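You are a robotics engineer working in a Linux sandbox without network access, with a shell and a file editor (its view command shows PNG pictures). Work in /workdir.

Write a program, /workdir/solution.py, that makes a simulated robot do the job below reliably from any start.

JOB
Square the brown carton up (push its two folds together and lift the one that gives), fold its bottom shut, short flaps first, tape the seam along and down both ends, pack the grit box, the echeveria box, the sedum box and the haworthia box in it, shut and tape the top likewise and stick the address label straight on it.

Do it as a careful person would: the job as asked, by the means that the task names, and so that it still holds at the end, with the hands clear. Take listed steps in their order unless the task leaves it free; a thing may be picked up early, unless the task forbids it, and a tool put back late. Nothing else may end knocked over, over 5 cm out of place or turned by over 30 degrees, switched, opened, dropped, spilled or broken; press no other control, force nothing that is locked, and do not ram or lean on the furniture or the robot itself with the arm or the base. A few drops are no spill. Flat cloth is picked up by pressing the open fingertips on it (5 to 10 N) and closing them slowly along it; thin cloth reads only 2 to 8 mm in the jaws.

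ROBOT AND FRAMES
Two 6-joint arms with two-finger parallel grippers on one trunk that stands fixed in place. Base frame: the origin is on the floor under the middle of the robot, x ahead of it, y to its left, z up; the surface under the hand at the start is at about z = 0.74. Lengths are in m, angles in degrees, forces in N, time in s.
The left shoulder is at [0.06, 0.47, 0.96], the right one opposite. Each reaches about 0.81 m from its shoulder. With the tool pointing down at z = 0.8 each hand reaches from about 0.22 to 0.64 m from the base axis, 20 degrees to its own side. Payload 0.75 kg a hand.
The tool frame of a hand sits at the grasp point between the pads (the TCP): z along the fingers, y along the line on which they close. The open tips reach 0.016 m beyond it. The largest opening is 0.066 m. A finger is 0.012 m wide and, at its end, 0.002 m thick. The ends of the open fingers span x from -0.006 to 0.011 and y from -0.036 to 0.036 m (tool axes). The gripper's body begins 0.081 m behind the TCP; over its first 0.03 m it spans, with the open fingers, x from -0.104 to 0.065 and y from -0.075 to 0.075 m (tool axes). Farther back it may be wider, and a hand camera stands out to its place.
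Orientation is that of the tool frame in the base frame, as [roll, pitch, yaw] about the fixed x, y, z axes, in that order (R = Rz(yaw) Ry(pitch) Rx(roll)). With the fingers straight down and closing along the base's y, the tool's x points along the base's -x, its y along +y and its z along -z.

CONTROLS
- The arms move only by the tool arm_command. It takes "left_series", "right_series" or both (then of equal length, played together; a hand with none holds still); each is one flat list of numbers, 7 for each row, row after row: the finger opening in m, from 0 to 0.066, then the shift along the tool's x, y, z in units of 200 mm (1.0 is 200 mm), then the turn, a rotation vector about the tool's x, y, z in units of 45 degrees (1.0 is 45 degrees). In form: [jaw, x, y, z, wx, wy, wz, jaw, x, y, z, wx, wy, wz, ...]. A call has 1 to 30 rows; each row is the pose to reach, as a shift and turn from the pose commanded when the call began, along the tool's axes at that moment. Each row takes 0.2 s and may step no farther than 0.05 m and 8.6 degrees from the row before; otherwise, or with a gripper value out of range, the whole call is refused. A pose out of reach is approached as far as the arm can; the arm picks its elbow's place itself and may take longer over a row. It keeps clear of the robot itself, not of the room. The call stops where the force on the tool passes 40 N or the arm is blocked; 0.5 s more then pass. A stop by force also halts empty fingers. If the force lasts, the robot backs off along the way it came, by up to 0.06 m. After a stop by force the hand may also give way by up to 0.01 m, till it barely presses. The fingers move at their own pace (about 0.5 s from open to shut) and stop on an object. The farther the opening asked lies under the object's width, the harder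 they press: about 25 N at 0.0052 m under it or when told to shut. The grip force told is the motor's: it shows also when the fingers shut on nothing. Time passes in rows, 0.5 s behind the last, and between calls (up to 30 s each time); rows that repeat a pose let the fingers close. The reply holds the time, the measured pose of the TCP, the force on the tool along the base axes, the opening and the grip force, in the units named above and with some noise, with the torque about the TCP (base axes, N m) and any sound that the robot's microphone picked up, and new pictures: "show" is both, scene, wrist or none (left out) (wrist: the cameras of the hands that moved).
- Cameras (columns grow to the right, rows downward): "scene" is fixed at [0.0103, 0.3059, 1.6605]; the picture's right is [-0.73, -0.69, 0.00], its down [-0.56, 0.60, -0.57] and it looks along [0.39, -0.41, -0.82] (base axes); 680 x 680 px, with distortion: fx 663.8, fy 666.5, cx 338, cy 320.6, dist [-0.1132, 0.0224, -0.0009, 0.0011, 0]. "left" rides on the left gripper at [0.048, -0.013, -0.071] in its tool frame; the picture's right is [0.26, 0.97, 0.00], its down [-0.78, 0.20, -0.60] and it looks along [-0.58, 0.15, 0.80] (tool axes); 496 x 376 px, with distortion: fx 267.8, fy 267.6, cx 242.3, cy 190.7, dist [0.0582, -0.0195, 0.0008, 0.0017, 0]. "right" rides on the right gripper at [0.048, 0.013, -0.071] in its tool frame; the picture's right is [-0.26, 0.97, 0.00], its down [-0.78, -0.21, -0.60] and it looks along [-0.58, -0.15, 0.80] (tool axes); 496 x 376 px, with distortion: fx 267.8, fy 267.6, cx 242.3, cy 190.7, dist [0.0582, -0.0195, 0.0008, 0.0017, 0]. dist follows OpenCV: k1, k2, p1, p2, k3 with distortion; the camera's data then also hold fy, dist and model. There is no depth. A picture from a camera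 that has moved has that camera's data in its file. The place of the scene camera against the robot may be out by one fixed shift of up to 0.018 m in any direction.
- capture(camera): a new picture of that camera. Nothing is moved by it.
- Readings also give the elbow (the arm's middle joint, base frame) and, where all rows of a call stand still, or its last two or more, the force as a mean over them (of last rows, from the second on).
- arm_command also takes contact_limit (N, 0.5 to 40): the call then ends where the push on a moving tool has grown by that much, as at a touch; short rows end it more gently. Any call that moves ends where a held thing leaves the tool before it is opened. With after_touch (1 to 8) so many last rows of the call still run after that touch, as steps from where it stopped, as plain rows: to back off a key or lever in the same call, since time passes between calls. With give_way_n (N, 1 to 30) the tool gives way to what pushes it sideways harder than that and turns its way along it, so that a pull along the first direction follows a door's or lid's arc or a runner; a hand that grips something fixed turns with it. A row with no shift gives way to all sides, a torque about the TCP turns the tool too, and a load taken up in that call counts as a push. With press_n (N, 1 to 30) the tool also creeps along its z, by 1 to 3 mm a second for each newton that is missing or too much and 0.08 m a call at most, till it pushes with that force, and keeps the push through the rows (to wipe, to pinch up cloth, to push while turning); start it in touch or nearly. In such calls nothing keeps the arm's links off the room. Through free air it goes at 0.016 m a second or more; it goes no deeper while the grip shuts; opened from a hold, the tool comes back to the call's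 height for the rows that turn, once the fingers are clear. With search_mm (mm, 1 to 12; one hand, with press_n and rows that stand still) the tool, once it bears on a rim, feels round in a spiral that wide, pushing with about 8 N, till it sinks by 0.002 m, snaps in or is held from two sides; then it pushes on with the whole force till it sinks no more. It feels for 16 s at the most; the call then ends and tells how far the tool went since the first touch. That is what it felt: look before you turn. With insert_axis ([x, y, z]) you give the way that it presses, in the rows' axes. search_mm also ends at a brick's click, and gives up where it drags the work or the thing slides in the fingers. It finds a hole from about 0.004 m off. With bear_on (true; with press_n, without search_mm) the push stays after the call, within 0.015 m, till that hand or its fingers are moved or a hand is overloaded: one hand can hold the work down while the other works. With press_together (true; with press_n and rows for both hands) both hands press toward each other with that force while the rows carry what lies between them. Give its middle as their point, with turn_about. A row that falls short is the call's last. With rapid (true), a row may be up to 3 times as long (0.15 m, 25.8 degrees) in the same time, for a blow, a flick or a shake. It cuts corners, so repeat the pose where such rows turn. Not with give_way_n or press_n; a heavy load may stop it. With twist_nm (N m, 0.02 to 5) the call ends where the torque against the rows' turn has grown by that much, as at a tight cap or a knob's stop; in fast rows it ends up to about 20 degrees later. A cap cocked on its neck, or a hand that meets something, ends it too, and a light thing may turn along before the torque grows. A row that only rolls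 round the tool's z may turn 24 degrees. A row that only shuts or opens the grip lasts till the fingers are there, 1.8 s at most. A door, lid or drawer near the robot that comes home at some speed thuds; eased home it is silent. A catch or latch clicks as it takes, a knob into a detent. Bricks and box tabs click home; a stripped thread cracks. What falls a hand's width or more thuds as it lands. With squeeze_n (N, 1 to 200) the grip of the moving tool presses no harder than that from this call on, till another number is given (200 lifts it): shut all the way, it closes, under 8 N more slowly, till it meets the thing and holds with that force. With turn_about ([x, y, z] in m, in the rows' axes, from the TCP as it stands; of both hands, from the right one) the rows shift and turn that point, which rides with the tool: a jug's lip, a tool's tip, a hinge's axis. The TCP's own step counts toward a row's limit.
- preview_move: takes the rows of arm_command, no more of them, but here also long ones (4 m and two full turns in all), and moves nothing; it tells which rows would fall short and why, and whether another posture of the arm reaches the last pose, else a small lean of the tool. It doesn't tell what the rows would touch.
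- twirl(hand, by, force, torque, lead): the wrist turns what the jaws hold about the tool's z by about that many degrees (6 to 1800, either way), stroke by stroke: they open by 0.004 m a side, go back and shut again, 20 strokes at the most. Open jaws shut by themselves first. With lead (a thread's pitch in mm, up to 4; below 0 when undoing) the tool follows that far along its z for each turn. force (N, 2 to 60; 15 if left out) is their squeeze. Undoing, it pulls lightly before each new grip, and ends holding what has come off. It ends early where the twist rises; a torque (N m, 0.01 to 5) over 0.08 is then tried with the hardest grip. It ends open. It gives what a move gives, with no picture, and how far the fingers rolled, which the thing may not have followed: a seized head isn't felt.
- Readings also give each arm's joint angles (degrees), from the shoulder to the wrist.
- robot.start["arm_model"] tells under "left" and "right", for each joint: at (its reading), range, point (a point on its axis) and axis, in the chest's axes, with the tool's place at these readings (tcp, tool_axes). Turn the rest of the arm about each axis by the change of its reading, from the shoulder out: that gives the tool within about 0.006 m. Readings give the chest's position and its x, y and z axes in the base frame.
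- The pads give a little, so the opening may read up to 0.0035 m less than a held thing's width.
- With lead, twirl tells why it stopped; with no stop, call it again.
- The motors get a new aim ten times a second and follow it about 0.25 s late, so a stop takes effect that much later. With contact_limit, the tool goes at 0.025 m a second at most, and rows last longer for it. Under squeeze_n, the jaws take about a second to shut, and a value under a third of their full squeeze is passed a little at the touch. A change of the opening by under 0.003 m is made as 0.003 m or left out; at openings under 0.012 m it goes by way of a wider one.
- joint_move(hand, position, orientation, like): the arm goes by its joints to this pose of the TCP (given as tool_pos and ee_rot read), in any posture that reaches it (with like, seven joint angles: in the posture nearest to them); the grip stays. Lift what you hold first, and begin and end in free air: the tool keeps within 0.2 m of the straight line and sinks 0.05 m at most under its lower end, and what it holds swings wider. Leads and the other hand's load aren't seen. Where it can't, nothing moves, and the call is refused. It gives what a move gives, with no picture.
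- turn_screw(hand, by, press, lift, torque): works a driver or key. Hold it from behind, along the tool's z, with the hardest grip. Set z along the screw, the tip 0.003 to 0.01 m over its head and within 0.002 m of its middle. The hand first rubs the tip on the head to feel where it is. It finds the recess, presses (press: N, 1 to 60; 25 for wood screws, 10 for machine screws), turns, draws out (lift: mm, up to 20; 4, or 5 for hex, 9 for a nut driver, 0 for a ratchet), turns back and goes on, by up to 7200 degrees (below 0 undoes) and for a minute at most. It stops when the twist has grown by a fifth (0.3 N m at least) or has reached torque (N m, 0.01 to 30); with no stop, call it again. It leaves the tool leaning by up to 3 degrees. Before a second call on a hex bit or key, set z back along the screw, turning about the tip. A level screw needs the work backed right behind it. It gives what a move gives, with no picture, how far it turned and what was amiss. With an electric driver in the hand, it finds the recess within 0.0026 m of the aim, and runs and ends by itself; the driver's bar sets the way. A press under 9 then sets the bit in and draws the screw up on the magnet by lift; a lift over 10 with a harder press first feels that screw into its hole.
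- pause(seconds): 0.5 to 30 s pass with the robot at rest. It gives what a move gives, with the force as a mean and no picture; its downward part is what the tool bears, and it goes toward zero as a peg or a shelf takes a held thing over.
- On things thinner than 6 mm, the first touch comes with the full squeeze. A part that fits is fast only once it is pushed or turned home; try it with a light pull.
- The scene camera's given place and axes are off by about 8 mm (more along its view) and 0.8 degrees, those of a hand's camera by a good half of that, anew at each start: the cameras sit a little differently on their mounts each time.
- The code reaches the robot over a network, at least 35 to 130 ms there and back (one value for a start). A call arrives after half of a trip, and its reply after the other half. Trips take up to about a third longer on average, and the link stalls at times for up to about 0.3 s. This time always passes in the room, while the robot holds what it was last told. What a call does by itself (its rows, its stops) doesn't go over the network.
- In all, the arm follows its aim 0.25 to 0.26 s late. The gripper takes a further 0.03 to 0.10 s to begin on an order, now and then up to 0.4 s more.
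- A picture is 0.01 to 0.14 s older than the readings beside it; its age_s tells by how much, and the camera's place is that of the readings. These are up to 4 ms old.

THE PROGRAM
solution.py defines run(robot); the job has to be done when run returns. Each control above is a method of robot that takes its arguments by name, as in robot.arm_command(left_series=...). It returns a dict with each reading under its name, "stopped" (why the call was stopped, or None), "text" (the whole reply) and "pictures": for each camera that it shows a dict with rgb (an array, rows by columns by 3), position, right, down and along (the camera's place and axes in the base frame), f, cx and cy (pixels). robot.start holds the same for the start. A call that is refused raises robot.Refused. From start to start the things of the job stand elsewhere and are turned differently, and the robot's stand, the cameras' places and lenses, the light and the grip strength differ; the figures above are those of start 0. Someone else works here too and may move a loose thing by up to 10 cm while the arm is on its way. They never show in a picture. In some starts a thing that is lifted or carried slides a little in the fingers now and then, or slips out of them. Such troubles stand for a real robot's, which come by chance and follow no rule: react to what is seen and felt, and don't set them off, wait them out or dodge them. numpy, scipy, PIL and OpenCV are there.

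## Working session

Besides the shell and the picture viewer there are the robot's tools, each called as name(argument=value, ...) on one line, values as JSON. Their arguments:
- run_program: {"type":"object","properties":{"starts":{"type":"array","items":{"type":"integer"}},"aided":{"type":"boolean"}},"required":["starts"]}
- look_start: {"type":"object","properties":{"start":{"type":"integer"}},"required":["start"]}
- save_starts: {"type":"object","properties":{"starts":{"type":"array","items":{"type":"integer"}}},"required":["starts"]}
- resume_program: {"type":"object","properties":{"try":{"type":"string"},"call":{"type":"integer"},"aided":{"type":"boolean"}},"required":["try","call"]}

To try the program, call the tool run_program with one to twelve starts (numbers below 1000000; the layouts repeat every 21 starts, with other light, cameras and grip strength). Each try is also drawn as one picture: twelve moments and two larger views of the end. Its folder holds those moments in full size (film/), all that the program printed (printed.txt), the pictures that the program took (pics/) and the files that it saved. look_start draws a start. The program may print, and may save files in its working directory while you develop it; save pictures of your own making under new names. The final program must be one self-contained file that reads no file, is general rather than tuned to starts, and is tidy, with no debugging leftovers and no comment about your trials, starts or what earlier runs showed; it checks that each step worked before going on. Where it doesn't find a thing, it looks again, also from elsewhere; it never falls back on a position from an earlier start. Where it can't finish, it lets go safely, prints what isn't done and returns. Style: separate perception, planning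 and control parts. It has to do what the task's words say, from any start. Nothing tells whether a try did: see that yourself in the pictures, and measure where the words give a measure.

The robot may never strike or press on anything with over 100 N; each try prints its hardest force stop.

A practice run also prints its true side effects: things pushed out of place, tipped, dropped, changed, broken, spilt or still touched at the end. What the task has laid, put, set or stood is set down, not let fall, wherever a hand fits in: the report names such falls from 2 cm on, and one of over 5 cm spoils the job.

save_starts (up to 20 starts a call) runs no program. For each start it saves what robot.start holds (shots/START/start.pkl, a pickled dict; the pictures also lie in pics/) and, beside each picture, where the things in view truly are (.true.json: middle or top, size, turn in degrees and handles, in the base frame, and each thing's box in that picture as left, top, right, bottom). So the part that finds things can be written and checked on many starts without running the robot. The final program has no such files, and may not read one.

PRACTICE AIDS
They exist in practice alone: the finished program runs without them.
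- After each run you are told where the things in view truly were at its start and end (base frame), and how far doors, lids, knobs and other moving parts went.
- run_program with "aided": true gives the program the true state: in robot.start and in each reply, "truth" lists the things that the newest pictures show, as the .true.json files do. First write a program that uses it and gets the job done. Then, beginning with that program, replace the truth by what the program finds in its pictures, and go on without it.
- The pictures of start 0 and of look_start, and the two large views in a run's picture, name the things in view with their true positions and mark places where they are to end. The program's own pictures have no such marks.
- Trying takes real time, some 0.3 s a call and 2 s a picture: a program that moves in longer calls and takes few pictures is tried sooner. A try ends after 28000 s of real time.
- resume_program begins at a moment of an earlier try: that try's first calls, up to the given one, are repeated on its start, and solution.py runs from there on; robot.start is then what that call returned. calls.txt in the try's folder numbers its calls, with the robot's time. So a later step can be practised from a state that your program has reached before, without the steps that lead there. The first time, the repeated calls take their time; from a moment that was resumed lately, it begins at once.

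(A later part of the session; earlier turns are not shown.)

```bash
cd /workdir; cat src/2a_camera.py src/2b_things.py
```

```text
# ----------------------------------------------------------------------------
# Perception: cameras and self-calibration
# ----------------------------------------------------------------------------

class View:
    """One picture with its lens and its place; `p` and `R` hold the calibrated place."""

    def __init__(self, name, picture, joints=None):
        self.name, self.joints, self.rgb = name, joints, np.asarray(picture["rgb"])
        u, _, vt = np.linalg.svd(np.array([picture[k] for k in ("right", "down", "along")], float))
        self.told = np.array(picture["position"], float), u @ vt
        self.p, self.R = self.told
        self.K = np.array([[picture["f"], 0, picture["cx"]],
                           [0, picture.get("fy", picture["f"]), picture["cy"]], [0, 0, 1.0]])
        self.dist = np.array(picture.get("dist", [0] * 5), float)
        self.free = np.ones(self.rgb.shape[:2], bool)

    def project(self, points):
        local = (np.asarray(points, float) - self.p) @ self.R.T
        x, y = np.moveaxis(local[..., :2] / np.maximum(local[..., 2:], 1e-4), -1, 0)
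        k1, k2, p1, p2, k3 = self.dist
        r2 = np.minimum(x * x + y * y, 2.5)
        gain = 1 + r2 * (k1 + r2 * (k2 + r2 * k3))
        u = x * gain + 2 * p1 * x * y + p2 * (r2 + 2 * x * x)
        v = y * gain + p1 * (r2 + 2 * y * y) + 2 * p2 * x * y
        return np.stack([self.K[0, 0] * u + self.K[0, 2], self.K[1, 1] * v + self.K[1, 2]], -1)

    def bearings(self, pixels):
        """Unit rays in the camera's axes."""
        pixels = np.asarray(pixels, float)
        flat = cv2.undistortPoints(pixels.reshape(-1, 1, 2), self.K, self.dist).reshape(-1, 2)
        return unit(np.c_[flat, np.ones(len(flat))]).reshape(pixels.shape[:-1] + (3,))

    def on_plane(self, pixels, z):
        rays = self.bearings(pixels) @ self.R
        return self.p + rays * ((z - self.p[2]) / rays[..., 2])[..., None]

    def sees(self, pixels):
        """Whether these pixels lie in the picture and are not hidden by the robot."""
        rows, columns = self.free.shape
        u, v = pixels[..., 0], pixels[..., 1]
        inside = (u > 1) & (u < columns - 2) & (v > 1) & (v < rows - 2)
        return inside & self.free[np.clip(v, 0, rows - 1).round().astype(int),
                                  np.clip(u, 0, columns - 1).round().astype(int)]

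    def sample(self, pixels, image=None):
        """Interpolated values of the picture at a two-dimensional array of pixels."""
        pixels = np.clip(pixels, -1e4, 1e4).astype(np.float32)
        return cv2.remap(self.rgb if image is None else image, pixels[..., 0], pixels[..., 1],
                         cv2.INTER_LINEAR, borderMode=cv2.BORDER_REPLICATE)


class Calibration:
    """The offsets of the joint readings and of the cameras' mounts.

    They are found by a bundle adjustment over features that several pictures share.
    """
    SLOTS = {"left": slice(6, 12), "right": slice(18, 24), "scene": slice(24, 30)}
    JOINTS = {"left": slice(0, 6), "right": slice(12, 18)}
    SPREAD = np.r_[np.tile([1.0, 0.3, 0.3, 3, 3, 3, 0.004, 0.004, 0.004, 0.25, 0.25, 0.25], 2),
                   [0.012] * 3, [0.8] * 3]

    def __init__(self):
        self.x = np.zeros(30)
        self.covariance = np.diag(self.SPREAD ** 2)
        self.landmarks = np.zeros((0, 3))

    def offsets(self, hand):
        return self.x[self.JOINTS[hand]]

    def place(self, view):
        """Give the view its true place; returns how that place varies with the unknowns."""
        p, R = view.told
        axes = np.eye(3)
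        slope = np.zeros((6, 30))
        if view.name != "scene":
            q = view.joints + self.offsets(view.name)
            tcp_told, axes_told = forward(view.name, view.joints)[:2]
            tcp, axes = forward(view.name, q)[:2]
            change = axes @ axes_told.T
            p, R = tcp + change @ (p - tcp_told), R @ change.T
            directions, points = joint_axes(view.name, q)
            slope[:, self.JOINTS[view.name]] = np.radians(
                np.c_[np.cross(directions, p - points), directions].T)
        mount = self.x[self.SLOTS[view.name]]
        view.p, view.R = p + axes @ mount[:3], R @ turned(axes @ mount[3:]).T
        slope[:, self.SLOTS[view.name]] = np.kron(np.diag([1, math.radians(1)]), axes)
        return slope

    def tool_spread(self, hand, q):
        """Standard error of the TCP's place at these joint angles."""
        directions, points = joint_axes(hand, q)
        slope = np.radians(np.cross(directions, forward(hand, q)[0] - points)).T
        block = self.covariance[self.JOINTS[hand], self.JOINTS[hand]]
        return math.sqrt(np.trace(slope @ block @ slope.T))

    def solve(self, views):
        marks = [find_features(view) for view in views]
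        pairs = {(a, b): match_features(marks[a][1], marks[b][1])
                 for a in range(len(views)) for b in range(a)}
        for tolerance in (0.06, 0.01, 0.003):
            for view in views:
                self.place(view)
            tracks = link_features(views, marks, pairs, tolerance)
            if len(tracks) < 30:
                return
            self.adjust(views, marks, tracks, coarse=tolerance > 0.005)

    def adjust(self, views, marks, tracks, coarse):
        seen_by = np.array([v for track in tracks for v, _ in track])
        point_of = np.array([k for k, track in enumerate(tracks) for _ in track])
        bearings = np.array([marks[v][0][i] for track in tracks for v, i in track])
        across = unit(np.cross(bearings, [0, 1, 0]))
        focal = np.array([views[v].K[0, 0] for v in seen_by])
        gauge = np.stack([across, np.cross(bearings, across)], 1) * focal[:, None, None]

        def per_point(values):
            total = np.zeros((len(tracks),) + values.shape[1:])
            np.add.at(total, point_of, values)
            return total

        points = None
        for step in range(14):
            slopes = np.array([self.place(view) for view in views])[seen_by]
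            origins = np.array([view.p for view in views])[seen_by]
            planes = gauge @ np.array([view.R for view in views])[seen_by]
            if points is None:
                normal = planes.transpose(0, 2, 1) @ planes
                points = np.linalg.solve(per_point(normal) + np.eye(3),
                                         per_point(normal @ origins[..., None]))[..., 0]
            rays = points[point_of] - origins
            depth = np.linalg.norm(rays, axis=1)[:, None, None]
            rays = unit(rays)[:, None, :]
            error = (planes * rays).sum(2, keepdims=True)
            miss = np.linalg.norm(error[..., 0], axis=1)
            weight = 1 / (1 + (miss / max(0.8, 30 * coarse * 0.6 ** step)) ** 2)[:, None, None]
            by_point = (planes - error * rays) / depth
            by_unknown = np.concatenate([-by_point, np.cross(planes, rays)], 2) @ slopes
            wp, wu = ((j * weight).transpose(0, 2, 1) for j in (by_point, by_unknown))
            soft = np.linalg.inv(per_point(wp @ by_point) + 100 * np.eye(3))
            link, pull = per_point(wu @ by_point), per_point(wp @ error)
            self.covariance = np.linalg.inv(
                (wu @ by_unknown).sum(0) - (link @ soft @ link.transpose(0, 2, 1)).sum(0)
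                + np.diag(self.SPREAD ** -2))
            change = -self.covariance @ (((wu @ error).sum(0) - (link @ soft @ pull).sum(0))[:, 0]
                                         + self.x / self.SPREAD ** 2)
            self.x = self.x + change
            points = points - (soft @ (pull + link.transpose(0, 2, 1) @ change[:, None]))[..., 0]
        sure = (per_point(1.0 * (miss < 1)) >= 3) & (np.trace(soft, axis1=1, axis2=2) < 0.004 ** 2)
        self.landmarks = points[sure]
        for view in views:
            self.place(view)


def find_features(view):
    """Bearings and descriptors of the picture's SIFT features."""
    sift = cv2.SIFT_create(contrastThreshold=0.015, enable_precise_upscale=True)
    keys, looks = sift.detectAndCompute(cv2.cvtColor(view.rgb, cv2.COLOR_RGB2GRAY),
                                        view.free.astype(np.uint8))
    if len(keys) < 2:
        return np.zeros((0, 3)), np.zeros((0, 128))
    return (view.bearings([key.pt for key in keys]),
            np.sqrt(looks / (looks.sum(1, keepdims=True) + 1e-9)))


def match_features(a, b):
    if min(len(a), len(b)) < 2:
        return np.zeros(0, int), np.zeros(0, int)
    likeness = a @ b.T
    mine, best = np.arange(len(a)), likeness.argmax(1)
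    apart = np.sqrt(np.maximum(2 - 2 * np.partition(likeness, -2, axis=1)[:, -2:], 0))
    good = (likeness.argmax(0)[best] == mine) & (apart[:, 1] < 0.8 * apart[:, 0])
    return mine[good], best[good]


def link_features(views, marks, pairs, tolerance):
    """Chain the matches whose rays meet in the room into tracks of (view, feature)."""
    parent = {}

    def root(key):
        while parent.setdefault(key, key) != key:
            key = parent[key]
        return key

    for (a, b), (i, j) in pairs.items():
        ray_a, ray_b = marks[a][0][i] @ views[a].R, marks[b][0][j] @ views[b].R
        base = views[b].p - views[a].p
        c = (ray_a * ray_b).sum(1)
        s = (ray_a @ base - c * (ray_b @ base)) / np.maximum(1 - c * c, 1e-9)
        t = s * c - ray_b @ base
        gap = np.linalg.norm(ray_a * s[:, None] - base - ray_b * t[:, None], axis=1)
        good = (np.minimum(s, t) > 0.08) & (np.maximum(s, t) < 2) & (gap < tolerance * (s + t))
        i, j = i[good], j[good]
        if tolerance > 0.02 and len(i) >= 10:
            flat = [m[:, :2] / m[:, 2:] for m in (marks[a][0][i], marks[b][0][j])]
            fits = cv2.findEssentialMat(*flat, np.eye(3), cv2.RANSAC, 0.999, 0.004)[1]
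            fits = np.zeros(len(i), bool) if fits is None else fits.ravel() > 0
            i, j = i[fits], j[fits]
        if len(i) >= (10 if tolerance > 0.02 else 4):
            for x, y in zip(i, j):
                parent[root((a, x))] = root((b, y))
    tracks = {}
    for key in list(parent):
        tracks.setdefault(root(key), []).append(key)
    return [t for t in tracks.values() if len({v for v, _ in t}) > 0.8 * len(t)]
# ----------------------------------------------------------------------------
# Perception: the things of the job
# ----------------------------------------------------------------------------

LENGTH, WIDTH, HEIGHT, FLAP, CARD = 0.22, 0.15, 0.096, 0.075, 0.0035
BOX_SIZES = {"grit": vec(0.075, 0.045, 0.032), "echeveria": vec(0.085, 0.05, 0.04),
             "sedum": vec(0.085, 0.05, 0.04), "haworthia": vec(0.085, 0.05, 0.04)}
ROLLER = vec(0.1415, -0.0505, 0)
RIGHT, FAR, LEFT, NEAR = range(4)


@dataclass
class Carton:
    """The opened carton. Its rim has x along the long walls and z out of the mouth."""
    rim: Block
    flaps: np.ndarray = field(default_factory=lambda: np.zeros(4))   # how far each leans in
    skew: float = 0.0
    depth: float = HEIGHT + FLAP

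    def plates(self):
        """The four walls, then the four flaps round the mouth."""
        walls, flaps = [], []
        for side, lean in enumerate(self.flaps):
            short = side in (RIGHT, LEFT)
            axes = self.rim.R @ rz(90 * side + self.skew * short)
            out = self.rim.R @ rz(90 * side + self.skew * (not short))[:, 0]
            hinge = self.rim.centre + out * (LENGTH if short else WIDTH) / 2
            span = WIDTH if short else LENGTH
            walls.append(Block(hinge - axes[:, 2] * self.depth / 2, axes,
                               vec(CARD, span + CARD, self.depth)))
            axes = axes @ ry(-lean)
            flaps.append(Block(hinge + axes[:, 2] * FLAP / 2, axes, vec(CARD, span - CARD, FLAP)))
        return walls + flaps
```

```bash
cd /workdir; cat src/3a_body.py
```

```text
# ----------------------------------------------------------------------------
# Planning: the robot's shape, clearances and postures
# ----------------------------------------------------------------------------

def finger_points(jaw, side, depths=(0, 0.015, 0.035, 0.055, 0.075, 0.095)):
    """Points on the edges of one wedge-shaped finger, in the tool's axes."""
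    return np.array([(0.0025 + sx * (0.006 + 0.305 * min(d, 0.075)),
                      side * (jaw / 2 + across), TIP - d)
                     for d in depths for sx in (-1, 1)
                     for across in (0.07 * d, 0.002 + 0.384 * min(d, 0.08))])


RAIL = grid_points((-0.035, 0.015), np.linspace(-0.072, 0.072, 7), (-0.081, -0.115))
HOUSING = np.array([(x, y, z) for x, z in ((-0.064, -0.113), (-0.083, -0.104), (-0.102, -0.095),
                                           (-0.118, -0.122), (-0.08, -0.145))
                    for y in (-0.022, 0, 0.022)])
LENS = grid_points((0.04, 0.066), (-0.024, 0.024), (-0.078, -0.1))


PLATFORM = Block(vec(-0.12, 0, 0.8), np.eye(3), vec(0.6, 1.24, 0.066))
SHOULDER_LIFT = vec(0, 1, 0, 0, 0, 0)
SWEEP = np.radians(vec(0.55, 0.55, 0.45, 0.18, 0.22, 0.08))


@lru_cache
def gripper_points(jaw):
    return np.vstack([finger_points(jaw, -1), finger_points(jaw, 1), RAIL, HOUSING, LENS])


def body_spheres(hand, q, jaw, cargo=np.zeros((0, 3))):
    """Centres and radii of spheres that outline an arm, its gripper and what that holds."""
    tcp, R, elbow, wrist = forward(hand, q)
    hard = np.vstack([gripper_points(round(jaw, 3)), cargo])
    links = np.vstack([np.linspace(tcp - 0.135 * R[:, 2], wrist, 3),
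                       np.linspace(wrist, elbow, 8)[1:],
                       np.linspace(elbow, SHOULDER[hand], 6)[1:-1]])
    return (np.vstack([tcp + hard @ R.T, links]),
            np.r_[np.zeros(len(hard)), np.full(len(links), 0.04)])


class Room:
    """What one arm has to keep clear of: blocks, the table and the spheres of the other arm."""

    def __init__(self, blocks, spheres=None):
        blocks = [PLATFORM, *blocks]
        self.centres = np.array([block.centre for block in blocks])[:, None]
        self.axes = np.array([block.R for block in blocks])
        self.halves = np.array([block.size for block in blocks])[:, None] / 2
        self.spheres = spheres

    def gap(self, points, radii, table=True):
        d = np.abs((points - self.centres) @ self.axes) - self.halves
        gaps = (np.linalg.norm(np.maximum(d, 0), axis=-1) + np.minimum(d.max(-1), 0)).min(0)
        if table:
            gaps = np.minimum(gaps, points[:, 2] - TABLE)
        if self.spheres is not None:
            gaps = np.minimum(gaps, (cdist(points, self.spheres[0]) - self.spheres[1]).min(1) - 0.015)
        return float((gaps - radii).min())


def follow(hand, goals, first):
    """Joint angles along the goals, from those of the first; None if the arm cannot follow."""
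    path = [first]
    for goal in goals[1:]:
        if path[-1] is None:
            return None
        path.append(inverse_near(hand, goal.p, goal.R, path[-1]))
    return None if path[-1] is None else np.array(path)


def ease(path):
    """How comfortable a joint path is: degrees left to the limits and to the straight wrist."""
    if path is None:
        return -math.inf
    return min(min(joint_margin(q) for q in path) - 5, np.abs(path[:, 4]).min() - 6)


def best_posture(hand, goals):
    """The first joint angles of the easier way to follow the goals, and its ease."""
    paths = [follow(hand, densified(goals), inverse(hand, goals[0].p, goals[0].R, flipped))
             for flipped in (False, True)]
    path = max(paths, key=lambda path: min(ease(path), 20))
    return (None if path is None else path[0]), ease(path)


def merit(hand, way, room, spaced=False):
    """How well the arm follows the goals clear of the room: 1 at best, under 0 if it cannot.
    Goals that are `spaced` closely enough are checked without those between them."""
    best = -math.inf
    for flipped in (False, True):
        first = inverse(hand, way[0].p, way[0].R, flipped)
        if best < 1 and joint_margin(first) > 5:
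            path = follow(hand, way if spaced else densified(way), first)
            if ease(path) > max(0, 10 * best):
                gap = min(room.gap(*body_spheres(hand, q, way[0].jaw)) for q in path)
                best = max(best, min(1, ease(path) / 10, (gap - 0.003) / 0.012))
    return best


def steps_between(a, b, shift, turn):
    return max(1, math.ceil(norm(b.p - a.p) / shift - 1e-6),
               math.ceil(norm(turn_of(a.R.T @ b.R)) / turn - 1e-6))


def between(a, b, count):
    """`count` evenly spaced goals from just after a up to b."""
    turn = turn_of(a.R.T @ b.R)
    return [Goal(a.p + (b.p - a.p) * t, a.R @ turned(turn * t), b.jaw,
                 a.push + (b.push - a.push) * t, a.twist + (b.twist - a.twist) * t)
            for t in np.arange(1, count + 1) / count]


def densified(goals, shift=0.03, turn=10):
    out = [goals[0]]
    for a, b in zip(goals, goals[1:]):
        out += between(a, b, steps_between(a, b, shift, turn))
    return out


def find_way(start, end, gap, margin=0.025):
    """Joint angles that lead from start to end in straight legs, with `gap(q)` over the margin
    but for the ends; None if none are found. Two random trees grow toward each other."""
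    ends = [(q, gap(q) - 0.002) for q in (start, end)]
    rng = np.random.default_rng(0)

    def is_free(a, b):
        for q in np.linspace(a, b, 2 + int(np.abs((b - a) * SWEEP).sum() / 0.02))[:0:-1]:
            if gap(q) < min(margin, *(g + 0.1 * np.abs((q - e) * SWEEP).sum() for e, g in ends)):
                return False
        return True

    def grow(tree, target):
        nodes = np.array([branch[-1] for branch in tree])
        branch = tree[int(np.abs((nodes - target) * SWEEP).sum(1).argmin())]
        for q in np.linspace(branch[-1], target,
                             2 + int(np.abs((target - branch[-1]) * SWEEP).sum() / 0.12))[1:]:
            if not is_free(branch[-1], q):
                return branch, False
            branch = branch + [q]
            tree.append(branch)
        return branch, True

    if is_free(start, end):
        return [end]
    for first, last in sorted(itertools.product((0, 8, 16, 24), repeat=2), key=sum)[1:]:
        way = [start, start - first * SHOULDER_LIFT, end - last * SHOULDER_LIFT, end]
        if all(map(is_free, way, way[1:])):
            return [b for a, b in zip(way, way[1:]) if (a != b).any()]
    trees = [[[start]], [[end]]]
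    for attempt in range(400):
        k = attempt % 2
        target = (start + (end - start) * rng.random() - 15 * SHOULDER_LIFT
                  + rng.normal(size=6) * vec(15, 20, 20, 20, 20, 20) * (1 + attempt / 150))
        mine, _ = grow(trees[k], np.clip(target, JOINT_LOW + 6, JOINT_HIGH - 6))
        other, met = grow(trees[1 - k], mine[-1])
        if met:
            way, legs = (mine + other[-2::-1])[::1 - 2 * k], []
            while len(way) > 1:
                way = way[next((i for i in range(len(way) - 1, 1, -1) if is_free(way[0], way[i])),
                               1):]
                legs.append(way[0])
            return legs
    return None


def hide_robot(view, q, jaw):
    """Mark the pixels of a view that the arms cover."""
    covered = np.zeros(view.free.shape, np.uint8)

    def cover(points):
        local = (points - view.p) @ view.R.T
        shown = local[:, 2] > np.maximum(0.004, 0.62 * np.hypot(local[:, 0], local[:, 1]))
        if shown.sum() > 2:
            cv2.fillConvexPoly(covered, cv2.convexHull(view.project(points[shown]).astype(int)), 1)

    ball = unit(grid_points((-1, 0.01, 1), (-1, 0.01, 1), (-1, 0.01, 1)))
    for hand in HANDS:
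        tcp, R, elbow, wrist = forward(hand, q[hand])
        parts = []
        for side in (-1, 1):
            edges = finger_points(jaw[hand], side, np.linspace(0, 0.095, 20)).reshape(-1, 4, 3)
            parts.append(np.linspace(edges[:, :, None], edges[:, None], 8).reshape(-1, 3))
        if hand != view.name:
            parts += [RAIL, HOUSING, LENS]
            for a, b, radius in ((tcp - 0.125 * R[:, 2], wrist, 0.045), (wrist, elbow, 0.045),
                                 (elbow, SHOULDER[hand], 0.055)):
                cover((np.linspace(a, b, 6)[:, None] + radius * ball).reshape(-1, 3))
        for part in parts:
            cover(tcp + part @ R.T)
    view.free = cv2.dilate(covered, np.ones((7, 7) if view.name == "scene" else (15, 15))) == 0
```

```bash
cd /workdir; cat src/3b_plans.py src/3c_boxes.py
```

```text
# ----------------------------------------------------------------------------
# Planning: the hands' ways through each step
# ----------------------------------------------------------------------------

SURVEY = {
    "left": [(50, 40, 60, -20, 110, 45), (50, 35, 65, -25, 45, 90), (50, 30, 85, -75, 25, 30),
             (70, -5, 115, -55, 65, -45), (75, 25, 95, -70, 90, -115), (35, 25, 65, -15, 95, -95),
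             (-15, -20, 150, -110, -70, -155), (50, -15, 140, 0, 20, 90),
             (55, 35, 70, 140, -45, 95)],
    "right": [(65, 35, 55, -10, 90, 0), (60, 45, 55, -60, 85, 30), (35, 45, 65, 70, 60, 50),
              (60, 40, 55, 120, -75, 50), (25, -10, 145, 145, 20, -20), (-20, 15, 95, 75, 75, 0),
              (20, 5, 105, -15, 25, 5), (65, 0, 125, -125, 20, -70), (40, 40, 55, -145, -55, 140)]}
PARKED = {"left": vec(-5, -20, 105, 0, 85, -5), "right": vec(-5, -20, 105, 0, 85, -5)}
BOARD = Block(vec(0.87, -0.2, 0.87), np.eye(3), vec(0.32, 0.9, 0.3))
SQUARING_PLACE = Block(vec(0.43, -0.15, TABLE), rz(-90), np.zeros(3))
WORK_PLACE = Block(vec(0.405, -0.155, TABLE), rz(-48), np.zeros(3))
END = {"left": -1, "right": 1}


def viewpoint(target, azimuth, dip, distance):
    """A pose that shows the target to the hand's camera, beyond the fingertips."""
    R = aim(azimuth, 44 - dip)
    return Goal(target - distance * aim(azimuth, 90 - dip)[:, 2] - R @ vec(0.048, 0, -0.071), R)


def easiest(hand, ways):
    return max(ways, key=lambda way: best_posture(hand, way)[1])


def fold_stop(flat, force=0.0):
    """The left fingertips on the table, as a stop for the flat carton's left fold."""
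    return tip_goal(flat.at(-0.119, 0, 0.001), aim(flat.yaw, 35, -90), 0.0,
                    0.8 * force * flat.R[:, 0] - 9 * UP)


def fold_pusher(flat, x, z, force, lean=8, down=0):
    return tip_goal(flat.at(x, 0, z), aim(flat.yaw + 180, lean, 90), 0.0,
                    -force * flat.R[:, 0] - down * UP)


def fold_lifter(flat, angle):
    """The right fingers leading the right fold round its arc, and the force that this takes."""
    force = np.interp(angle, (6, 15, 25, 40, 55), (22, 16, 10, 5, 3))
    lean = np.interp(angle, (78, 90), (8, -24))
    low = np.interp(angle, (6, 60, 78), (0.003, 0.004, 0.022))
    overhang = 21 - lean
    return fold_pusher(flat, 0.114 + 0.147 * cos(angle) + low * sin(overhang),
                       0.002 + 0.147 * sin(angle) - low * cos(overhang), force, lean), force


def standing_ways(tube, place):
    """The ways into the lying carton's near mouth, and on to stand it with that mouth up.
    `tube` has its z out of that mouth and its y upward."""
    turn = wrap(place.yaw - tube.yaw)

    def pinch(tube, roll, jaw, back=0.0, tilt=0):
        return tip_goal(tube.at(0, WIDTH / 2, HEIGHT / 2 - 0.017 + back),
                        tube.R @ rx(-tilt) @ aim(0, 0, roll), jaw)

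    def on_the_way(t, lift):
        moved = Block(tube.centre + (place.centre - tube.centre) * t,
                      rz(turn * t) @ tube.R @ rx(-90 * t), tube.size)
        moved.centre[2] += TABLE + lift - moved.corners()[:, 2].min()
        return moved

    def ways(roll):
        return ([pinch(tube, roll, 0.05, 0.105, 25).shifted(0.08 * UP),
                 pinch(tube, roll, 0.05, 0.105, 25), pinch(tube, roll, 0.05, 0.05, 15),
                 pinch(tube, roll, 0.03, 0.02), pinch(tube, roll, 0.03)],
                [pinch(on_the_way(t, 0.015), roll, 0.0) for t in np.linspace(0, 1, 13)]
                + [pinch(on_the_way(1, 0), roll, 0.0)])

    enter, carry = max(map(ways, (0, 180)), key=lambda w: best_posture("right", w[0] + w[1])[1])
    down = carry[-1]
    leave = [Goal(down.p + UP * rise, turned(place.R[:, 1] * lean) @ down.R, 0.03)
             for rise, lean in ((0.02, 0), (0.105, 15))]
    return enter, carry, leave


def short_flap_way(rim, hand, most):
    """From outside a short flap, with it far into the carton, and back out."""
    end = END[hand]

    def at(angle, roll, away=0.0):
        reach = np.interp(angle, (0, 80), (0.062, 0.04))
        normal = rim.way(end * cos(angle), 0, sin(angle))
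        point = rim.at(end * (0.1065 - reach * sin(angle)), 0, reach * cos(angle))
        return touch_goal(point + normal * (CARD + away), normal,
                          aim(rim.yaw + 90 + 90 * end, np.interp(angle, (45, 110), (35, 18)), roll),
                          0 if away else np.interp(angle, (0, 45), (0, 6)))

    def way(roll):
        return ([at(0, roll, 0.025).shifted(rim.way(0.04 * end, 0, 0.04)), at(0, roll, 0.025)]
                + [at(angle, roll) for angle in np.linspace(0, most, 10)]
                + [at(75, roll, 0.01), at(60, roll, 0.02),
                   at(60, roll, 0.02).shifted(rim.way(0.06 * end, 0, 0.05))])

    return easiest(hand, map(way, (90, -90)))


def wedge_way(rim):
    """The open right fingers going down between the short flaps, to keep both under the rim."""
    def way(twist):
        down = touch_goal(rim.at(0, -0.032, -0.018), UP, aim(rim.yaw - 90 + twist, 0), 0, OPEN)
        return [down.shifted(0.115 * UP), down.shifted(0.04 * UP), down]

    return easiest("right", map(way, (-20, 20)))


def flap_pinch(rim, angle, jaw, back=0.0):
    """The left fingers round the far long flap's end, with that flap at the given angle."""
    R = rim.R @ rx(angle)
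    goal = tip_goal(rim.at(0, WIDTH / 2 - CARD / 2, 0) + R @ vec(-0.088 - back, 0, 0.052),
                    R @ aim(0, 75), jaw)
    return goal if jaw else replace(goal, push=-3 * UP, twist=rim.way(min(angle / 130, 0.3), 0, 0))


def against(pinch, pusher):
    """The pinch, bracing the carton against the other hand's level push."""
    force = -pusher.push * vec(1, 1, 0)
    return replace(pinch, push=pinch.push + force,
                   twist=pinch.twist + np.cross(pusher.tip - pinch.tip, force) * UP)


def near_flap_way(rim, start):
    """From outside the near long flap, with it down flat, and back out."""
    def at(angle, roll, away=0.0):
        reach = np.interp(angle, (-40, 0, 90), (0.055, 0.062, 0.05))
        normal = rim.way(0, -cos(angle), sin(angle))
        point = rim.at(np.interp(angle, (45, 80), (-0.035, 0.035)),
                       reach * sin(angle) - WIDTH / 2 + CARD, reach * cos(angle))
        return touch_goal(point + normal * (CARD + away), normal, aim(rim.yaw + 90, 25, roll),
                          0 if away else np.interp(angle - start, (0, 25), (0, 5)))

    outside = at(start, 90).shifted(rim.way(0, -0.04, 0))
    return ([outside.shifted(0.07 * UP), outside]
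            + [at(angle, 90) for angle in np.linspace(start, 90, 2 + int((90 - start) / 12))]
            + [at(90, 90).shifted(rim.way(0.02, -0.03, 0.06))])


def seam_press_way(rim):
    """The open left fingers laying both long flaps flat, near the left end."""
    down = touch_goal(rim.at(-0.065, 0, CARD), UP, aim(rim.yaw, 45), 12, OPEN)
    return [down.shifted(rim.way(0, 0.02, 0.1)), down.shifted(rim.way(0, 0.02, 0.06)),
            down.shifted(0.01 * UP, push=-4 * UP), down]


def steady_way(rim):
    """The left fingers bearing on the far long flap, clear of the gun's way."""
    down = touch_goal(rim.at(-0.05, 0.052, CARD), UP, aim(rim.yaw - 48, 55), 15)
    return [down.shifted(0.03 * UP), down.shifted(0.01 * UP), down]


def gun_grip(gun):
    return Goal(gun.at(-0.046, -0.017, -0.002), aim(gun.yaw, 48, 180), 0.045)


def gun_turns(gun):
    """Both ways round, from over the gun's place to holding it for taping."""
    return [[replace(gun_grip(gun), jaw=0.0).shifted(0.15 * UP)]
            + [Goal(vec(0.36, -0.48, 1.0), aim(gun.yaw, 0, roll), 0.0) for roll in (180, half, 0)]
            for half in (90, -90)]


def gun_goal(held, rim, x, z, pitch, push=(0, 0)):
    """The goal that puts the roller at x and z from the rim's middle. `held` is the roller's
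    place and the gun's axes in the tool; a positive pitch leans the handle to the left end."""
    R = rim.R @ ry(-pitch) @ frame(vec(0, -1, 0), vec(1, 0, 0)) @ held.R.T
    return Goal(rim.at(x, 0, z) - R @ held.centre, R, 0.0, rim.way(push[0], 0, push[1]))


def gun_way(held, rim, *stations):
    """Goals through stations of (x, z, pitch, push along x, push along z)."""
    stations = np.array([station + (0,) * (5 - len(station)) for station in stations], float)
    rows = [stations[0]]
    for a, b in zip(stations, stations[1:]):
        rows += list(np.linspace(a, b, 2 + int(abs(b[2] - a[2]) / 7))[1:])
    return [gun_goal(held, rim, *row[:3], row[3:]) for row in rows]


def turning_ways(rim, place):
    """The ways of both hands to clamp the carton's end walls, turn it over and set it down.
    The open left fingers roll it and the shut right ones are its pivot. The left ones hold
    only while they are nearly square to the wall, so it is first slid to where the wrist has room."""
    start, home = rim.at(0, 0, -0.06), place.at(0, 0, 0.063)
    aside, high, low = (place.at(0.065, 0, z) for z in (start[2] - TABLE, 0.18, 0.063))

    def clamp(centre, yaw, roll, lean, away=0.0):
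        along = rz(yaw)[:, 0]
        reach, force = LENGTH / 2 + CARD + away, 0 if away else 9
        return (touch_goal(centre - reach * along, -along,
                           rz(yaw) @ ry(lean) @ rx(roll) @ aim(0, 90), force, OPEN),
                touch_goal(centre + reach * along, along, aim(yaw + 150, 55), force))

    steps = {"near": [clamp(start + 0.04 * UP, rim.yaw, -180, 45, 0.025),
                      clamp(start, rim.yaw, -180, 40, 0.008)],
             "clamp": [clamp(start, rim.yaw, -180, 40)],
             "lift": [clamp(aside, place.yaw, -180, 30), clamp(aside, place.yaw, -180, 11),
                      clamp(high, place.yaw, -180, 0)],
             "roll": [clamp(high, place.yaw, roll, 0) for roll in range(-165, 1, 15)],
             "lower": [clamp(low + rise * UP, place.yaw, 0, lean)
                       for rise, lean in ((0.06, 6), (0.012, 11))],
             "down": [clamp(low - 0.002 * UP, place.yaw, 0, 11)],
             "slide": [clamp(centre - 0.002 * UP, place.yaw, 0, 35) for centre in (low, home)],
             "leave": [clamp(home, place.yaw, 0, 35, 0.008),
                       clamp(home + 0.06 * UP, place.yaw, 0, 40, 0.025)]}
    return {name: dict(zip(HANDS, map(list, zip(*pairs)))) for name, pairs in steps.items()}


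def spreading_way(rim, hand):
    """From inside a long flap, with it outward and down, and back up."""
    side, most = -END[hand], 45 if hand == "left" else 72
    R = aim(rim.yaw + 5, 45, 30) if hand == "left" else aim(rim.yaw + 180, 20, -90)

    def at(angle, away=0.0):
        normal = rim.way(0, -side * cos(angle), sin(angle))
        reach = np.interp(angle, (0, 60), (0.062, 0.052))
        point = rim.at(0.015, side * (WIDTH / 2 + reach * sin(angle)), reach * cos(angle))
        return touch_goal(point + normal * (CARD / 2 + away), normal, R,
                          0 if away else np.interp(angle, (0, 24), (0, 6)))

    return ([at(0, 0.016).shifted(0.05 * UP), at(0, 0.016)]
            + [at(angle) for angle in np.linspace(0, most, 7)]
            + [at(0.4 * most, 0.01), at(0.4 * most, 0.01).shifted(0.06 * UP)])


LABEL_SIDE, LABEL_BITE = 0.035, 0.013


def label_ways(label, rim, roll):
    """The left hand's ways to pinch the label's free end, peel it off, and lay it on a flap."""
    R = aim(label.yaw + 90, 76, roll)

    def at_feeder(back, rise, jaw):
        return tip_goal(label.at(0, LABEL_BITE - 0.05 - back, rise), R, jaw)

    def at_carton(back, rise, dip, jaw=0.0):
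        return tip_goal(rim.at(LABEL_BITE - 0.05 - back, LABEL_SIDE, CARD + rise),
                        aim(rim.yaw, 90 - dip, roll), jaw)

    return {"enter": [at_feeder(0.05, 0.03, 0.035), at_feeder(0.03, 0.002, 0.035),
                      at_feeder(0, 0.001, 0.035)],
            "peel": [at_feeder(0.004, 0.015, 0.0), at_feeder(0.025, 0.045, 0.0),
                     at_feeder(0.07, 0.11, 0.0)],
            "bring": [at_carton(0, 0.085, 8)],
            "lay": [at_carton(-0.002, 0.035, 8), at_carton(0, 0.007, 22)],
            "leave": [at_carton(0, 0.008, 24, 0.008), at_carton(0.03, 0.012, 24, 0.008),
                      at_carton(0.07, 0.06, 24, 0.008)]}


def label_press(rim, x, jaw, force=5.0, rise=0.0):
    """The right fingertips on the label."""
    return touch_goal(rim.at(x, LABEL_SIDE, CARD + rise), UP, aim(rim.yaw + 180, 25),
                      0 if rise else force, jaw)
# ----------------------------------------------------------------------------
# Planning: where and how the boxes are taken and put
# ----------------------------------------------------------------------------

@dataclass(frozen=True)
class Grasp:
    """The fingers across a box's width: how they are turned against its length, leaned along
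    it and tilted across it, and how far they are from its middle."""
    turn: float
    lean: float
    tilt: float = 0.0
    offset: float = 0.0

    def way(self, box):
        axes = box.R @ rz(self.turn)
        R = axes @ rx(self.tilt) @ aim(0, self.lean)
        down = tip_goal(box.centre + axes @ vec(self.offset, 0, 0.015 * sin(abs(self.tilt)) - 0.001),
                        R, OPEN)
        return [down.shifted(0.025 * UP - 0.05 * R[:, 2]), down]

    def span(self, size):
        """The opening that the box needs."""
        askew = abs(wrap(self.turn, 180))
        return (size[1] + 0.02 * sin(askew)) / cos(askew) + size[2] / 2 * sin(abs(self.tilt))

    def settled(self):
        """The grasp once the fingers have drawn the box partly square."""
        return replace(self, tilt=self.tilt / 2, turn=self.turn - wrap(self.turn, 180) / 2)

    def held(self, size):
        """The box in the tool's axes."""
        down = self.settled().way(Block(np.zeros(3), np.eye(3), size))[-1]
        return Block(-down.p @ down.R, down.R.T, size)


BOX_SQUEEZE, PACKING_LEAN = 10, -6
MOVING_GRASPS = {Grasp(flip + askew, lean, tilt, -shift * np.sign(lean)):
                 abs(lean) / 150 + abs(tilt) / 30 + abs(askew) / 35 + 12 * shift
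                 for flip in (0, 180) for askew in (0, 12, -12, 24, -24) for tilt in (0, 12, -12)
                 for lean in (0, 10, 20, 30, 40, 50, 58, -10, -20, -30) for shift in (0.018, 0)}
PACKING_GRASPS = {Grasp(flip, PACKING_LEAN + more, 0, 0.011): abs(more) / 30
                  for flip in (0, 180) for more in (0, -7, 7, -14, 14)}


def rated_grasps(hand, box, grasps, room):
    """The grasps that the hand can take, each with its merit less its cost, best first."""
    merits = {grasp: merit(hand, grasp.way(box), room, True) for grasp in grasps
              if grasp.span(box.size) < OPEN - 0.004}
    return sorted(((value - grasps[grasp], grasp) for grasp, value in merits.items() if value > 0),
                  key=lambda pair: -pair[0])


def free_spots(size, table, room, xs, ys, margin):
    """Places on the table where a box stands clear of the room."""
    spots = (Block(vec(x, y, TABLE + size[2] / 2), rz(yaw), size)
             for x, y, yaw in grid_points(xs, ys, range(0, 180, 15))
             if table.distance(vec(x, y, table.centre[2])) < -0.035)
    return [spot for spot in spots if room.gap(spot.lattice(), 0, table=False) > margin]


def handover_spots(size, table, room):
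    """Places from which the right hand can pack a box, each with its merit."""
    rated = ((rated_grasps("right", spot, PACKING_GRASPS, room), spot)
             for spot in free_spots(size, table, room, np.arange(0.29, 0.5, 0.02),
                                    np.arange(0.01, 0.14, 0.02), 0.02))
    return [(grasps[0][0], spot) for grasps, spot in rated if grasps]


def spare_spots(box, table, room):
    """Places to keep a box, rated by how near they are to it and to the left hand."""
    spots = free_spots(box.size, table, room, np.arange(0.29, 0.6, 0.03),
                       np.arange(0.02, 0.45, 0.03), 0.03)
    return [(-norm(spot.centre - box.centre) - 2 * max(0.5, norm(spot.centre - SHOULDER["left"])),
             spot) for spot in spots]


def best_transfer(box, spots, room):
    """The hand, grasp and place that best take a box to one of the rated spots; or None."""
    best, best_value = None, -math.inf
    spots = sorted(spots, key=lambda pair: -pair[0])
    for hand in HANDS:
        for value, grasp in rated_grasps(hand, box, MOVING_GRASPS, room)[:10]:
            for worth, spot in spots:
                if value + worth < best_value + 0.02:
                    break
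                for place in (spot, replace(spot, R=spot.R @ rz(180))):
                    landing = merit(hand, grasp.settled().way(place), room, True)
                    total = value + worth + landing - 1 - abs(wrap(place.yaw - box.yaw)) / 900
                    if landing > 0 and total > best_value:
                        best, best_value = (hand, grasp, place), total
    return best


def packing_way(rim, slot, held):
    """From over the carton down to one of its four places. The fingers widen toward the hand,
    so it tilts to the middle, with its camera's housing that way too."""
    end = (1, -1)[slot % 2]
    tilt, ys = (16, (0.012, 0.026, 0.036, 0.037)) if slot < 2 else (-4, (-0.02, -0.03, -0.03, -0.022))
    R = rim.R @ rx(tilt) @ aim(90 + 90 * end, PACKING_LEAN)
    floor = TABLE + CARD - (held.corners() @ R[2]).min() + R[2, 2] * TIP - rim.centre[2]
    return [tip_goal(rim.at(x * end, y, floor + rise), R, 0.0)
            for x, y, rise in zip((0.024, 0.034, 0.039, 0.039), ys, (0.188, 0.1, 0.03, 0))]
```

```bash
cd /workdir; cat src/4_control.py
```

```text
# ----------------------------------------------------------------------------
# Control
# ----------------------------------------------------------------------------

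STIFFNESS = np.radians(vec(80, 215, 215, 55, 105, 26))
FRICTION_LAG = vec(0.2, 0.52, 0.35, 0.12, 0.11, 0.2)
SAG = vec(0, 0.17, 0.13, 0.7, 0.45, 0.9)
ROW_TIME = 0.2


def joint_torques(hand, q, force, point):
    axes, points = joint_axes(hand, q)
    return (axes * np.cross(point - points, force)).sum(1)


def gravity_torques(hand, q):
    _, R, elbow, wrist = forward(hand, q)
    links = ((7.8, 0.3 * SHOULDER[hand] + 0.7 * elbow, 2), (7.2, 0.4 * elbow + 0.6 * wrist, 4),
             (7.8, wrist + R @ vec(-0.012, 0, 0.085), 6))
    return sum(joint_torques(hand, q, -weight * UP, centre) * (np.arange(6) < joints)
               for weight, centre, joints in links)


@dataclass
class Load:
    """What a hand holds, in the tool's axes."""
    weight: float = 0.0
    centre: np.ndarray = field(default_factory=lambda: np.zeros(3))
    point: np.ndarray = field(default_factory=lambda: vec(0, 0, TIP))      # where it pushes
    outline: np.ndarray = field(default_factory=lambda: np.zeros((0, 3)))


@dataclass
class ArmState:
    goal: Goal          # where the tool truly is to be
    q: np.ndarray       # the true joint angles for that
    sent: Goal          # the pose that the robot was last told
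    drift: np.ndarray   # which way each joint last moved, from -1 to 1


class Arms:
    """Moves the arms to true poses, making up for offsets, sag, friction and softness."""

    def __init__(self, robot, calibration):
        self.robot, self.calibration = robot, calibration
        self.reading = dict(robot.start)
        self.load = {hand: Load() for hand in HANDS}
        self.state = {}
        for hand in HANDS:
            self.state[hand] = ArmState(None, None, self.read_pose(hand, OPEN), np.zeros(6))
            self.rest_here(hand)

    def call(self, name, **arguments):
        reply = getattr(self.robot, name)(**arguments)
        self.reading.update(reply)
        return reply

    def read_joints(self, hand):
        return np.delete(np.array(self.reading[hand + "_joint angles"], float), 2)

    def read_pose(self, hand, jaw=None):
        R = Rotation.from_euler("xyz", self.reading[hand + "_ee_rot"], degrees=True).as_matrix()
        return Goal(np.array(self.reading[hand + "_tool_pos"], float), R, jaw)

    def joints(self, hand):
        return self.read_joints(hand) + self.calibration.offsets(hand)

    def pose(self, hand):
        """Where the tool truly is."""
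        return Goal(*forward(hand, self.joints(hand))[:2], self.state[hand].sent.jaw)

    def goal(self, hand):
        return self.state[hand].goal

    def opening(self, hand):
        return self.reading[hand + "_grip_width"]

    def force(self, hand):
        return np.array(self.reading[hand + "_force"], float)

    def rest_here(self, hand):
        self.state[hand].goal, self.state[hand].q = self.pose(hand), self.joints(hand)

    def view(self, name, picture=None):
        """A new picture, placed by the calibration and with the arms marked in it."""
        if picture is None:
            picture = self.call("capture", camera=name)["pictures"][name]
        view = View(name, picture, None if name == "scene" else self.read_joints(name))
        self.calibration.place(view)
        hide_robot(view, {h: self.joints(h) for h in HANDS}, {h: self.opening(h) for h in HANDS})
        return view

    def pause(self, seconds):
        self.call("pause", seconds=seconds)

    def order(self, hand, q, goal, drift):
        """The joint angles to ask for, so that the joints come to q."""
        tcp, R = forward(hand, q)[:2]
        load = self.load[hand]
        torque = (joint_torques(hand, q, goal.push, tcp + R @ load.point)
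                  + joint_axes(hand, q)[0] @ goal.twist
                  + joint_torques(hand, q, load.weight * UP, tcp + R @ load.centre))
        return (q - self.calibration.offsets(hand) - SAG * gravity_torques(hand, q)
                + FRICTION_LAG * drift + torque / STIFFNESS)

    def swing(self, hand, q):
        """Go to these joint angles through free air."""
        state = self.state[hand]
        drift = np.clip(state.drift + (q - state.q) / FRICTION_LAG, -1, 1)
        goal = Goal(*forward(hand, q)[:2], state.sent.jaw)
        asked = self.order(hand, q, goal, drift)
        p, R = forward(hand, asked)[:2]
        try:
            reply = self.call("joint_move", hand=hand, position=p.tolist(),
                              orientation=Rotation.from_matrix(R).as_euler("xyz", True).tolist(),
                              like=np.insert(asked, 2, 0).tolist())
        except self.robot.Refused:
            return False
        jaw = state.sent.jaw
        if reply["stopped"] or np.abs(self.joints(hand) - q).max() > 8:
            state.sent = self.read_pose(hand, jaw)
            self.rest_here(hand)
            return False
        self.state[hand] = ArmState(goal, q, Goal(p, R, jaw), drift)
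        return True

    def spheres(self, hand, q=None):
        return body_spheres(hand, self.state[hand].q if q is None else q, self.opening(hand),
                            self.load[hand].outline)

    def travel(self, hand, q, blocks):
        """Go to these joint angles, round the blocks and the other arm."""
        room = Room(blocks, self.spheres(OTHER[hand]))
        legs = find_way(self.state[hand].q, q, lambda q: room.gap(*self.spheres(hand, q)))
        if legs is None:
            raise Failure(f"the {hand} arm finds no free way")
        for leg in legs:
            start = self.state[hand].q
            for stop in np.linspace(start, leg, 2 + int(np.abs((leg - start) * SWEEP).sum() / 0.6))[1:]:
                if not self.swing(hand, stop):
                    raise Failure(f"the {hand} arm was stopped on its way")

    def move(self, speed=0.15, spin=35, hold=1, options=None, **ways):
        """Lead the hands through their goals, together; False if they were stopped."""
        ways = {hand: way if isinstance(way, list) else [way] for hand, way in ways.items()}
        goals = {hand: [self.goal(hand)] for hand in ways}
        for k in range(max(map(len, ways.values()))):
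            legs = {hand: (goals[hand][-1], way[min(k, len(way) - 1)])
                    for hand, way in ways.items()}
            count = max(steps_between(a, b, speed * ROW_TIME, spin * ROW_TIME)
                        for a, b in legs.values())
            for hand, (a, b) in legs.items():
                goals[hand] += between(a, b if b.jaw is not None else replace(b, jaw=a.jaw), count)
        states = {hand: self.states_for(hand, way[1:] + way[-1:] * hold)
                  for hand, way in goals.items()}
        rows = self.rows_for(states)
        size = math.ceil(len(rows) / math.ceil(len(rows) / 30))
        return all(self.play(rows[k:k + size], options or {}) for k in range(0, len(rows), size))

    def states_for(self, hand, goals):
        states = [self.state[hand]]
        for goal in goals:
            last = states[-1]
            q = inverse_near(hand, goal.p, goal.R, last.q)
            if joint_margin(q) < -4:
                raise Failure(f"the {hand} arm cannot reach {np.round(goal.p, 3)}")
            drift = np.clip(last.drift + (q - last.q) / FRICTION_LAG, -1, 1)
            asked = np.clip(self.order(hand, q, goal, drift), JOINT_LOW + 1, JOINT_HIGH - 1)
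            states.append(ArmState(goal, q, Goal(*forward(hand, asked)[:2], goal.jaw), drift))
        return states

    @staticmethod
    def rows_for(states):
        """One state of each moving arm a row; steps that are too long are divided."""
        rows = []
        for k in range(1, len(next(iter(states.values())))):
            count = max(steps_between(s[k - 1].sent, s[k].sent, 0.047, 8.2)
                        for s in states.values())
            parts = {hand: between(s[k - 1].sent, s[k].sent, count) for hand, s in states.items()}
            rows += [{hand: replace(states[hand][k], sent=parts[hand][i]) for hand in states}
                     for i in range(count)]
        return rows

    def play(self, rows, options):
        arguments = dict(options)
        for hand in rows[0]:
            start = self.state[hand].sent
            arguments[hand + "_series"] = [
                float(value) for sent in (row[hand].sent for row in rows)
                for value in (sent.jaw, *((sent.p - start.p) @ start.R / 0.2),
                              *(turn_of(start.R.T @ sent.R) / 45))]
        reply = self.call("arm_command", **arguments)
        finished = not reply["stopped"] and not any("out of reach" in key for key in reply)
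        for hand in rows[0]:
            way = [self.state[hand].sent] + [row[hand].sent for row in rows]
            self.state[hand] = rows[-1][hand]
            if not finished:
                here = self.read_pose(hand, way[-1].jaw)
                if "row's line" in (reply["stopped"] or ""):
                    here = replace(min(densified(way, 0.0005, 0.2),
                                       key=lambda sent: norm(sent.p - here.p)), jaw=here.jaw)
                self.state[hand].sent = here
                self.rest_here(hand)
        return finished

    def give(self, hand, direction):
        """How far the fingertips yield for each newton along a direction."""
        state = self.state[hand]
        levers = joint_torques(hand, state.q, direction, state.goal.tip)
        return math.radians(levers @ (levers / STIFFNESS))

    def lag(self, hand):
        return self.goal(hand).tip - self.pose(hand).tip

    def lead(self, most, speed=0.05, **ways):
        """Go from goal to goal, pushing harder or less hard, by up to `most`, as the lag shows."""
        extra = dict.fromkeys(ways, 0.0)
        for goals in zip(*ways.values()):
            pushing = {hand: unit(goal.push) for hand, goal in zip(ways, goals) if goal.push.any()}
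            self.move(speed, hold=0, **{
                hand: replace(goal, push=goal.push + extra[hand] * pushing.get(hand, 0))
                for hand, goal in zip(ways, goals)})
            for hand, along in pushing.items():
                more = 0.7 * (self.lag(hand) @ along) / self.give(hand, along)
                extra[hand] = np.clip(extra[hand] + np.clip(more, -2, 3), -3, most)

    def easiest(self, hand, ways):
        """The way that the arm follows best from its present posture."""
        state = self.state[hand]
        return max(ways, key=lambda way: ease(follow(hand, densified([state.goal] + way), state.q)))

    def shift(self, hand, shift, **how):
        return self.move(**{hand: self.goal(hand).shifted(shift)}, **how)

    def grip(self, hand, jaw, squeeze=200, rows=3):
        self.move(**{hand: replace(self.goal(hand), jaw=jaw)}, hold=rows,
                  options={"squeeze_n": squeeze})
        return self.opening(hand)
```

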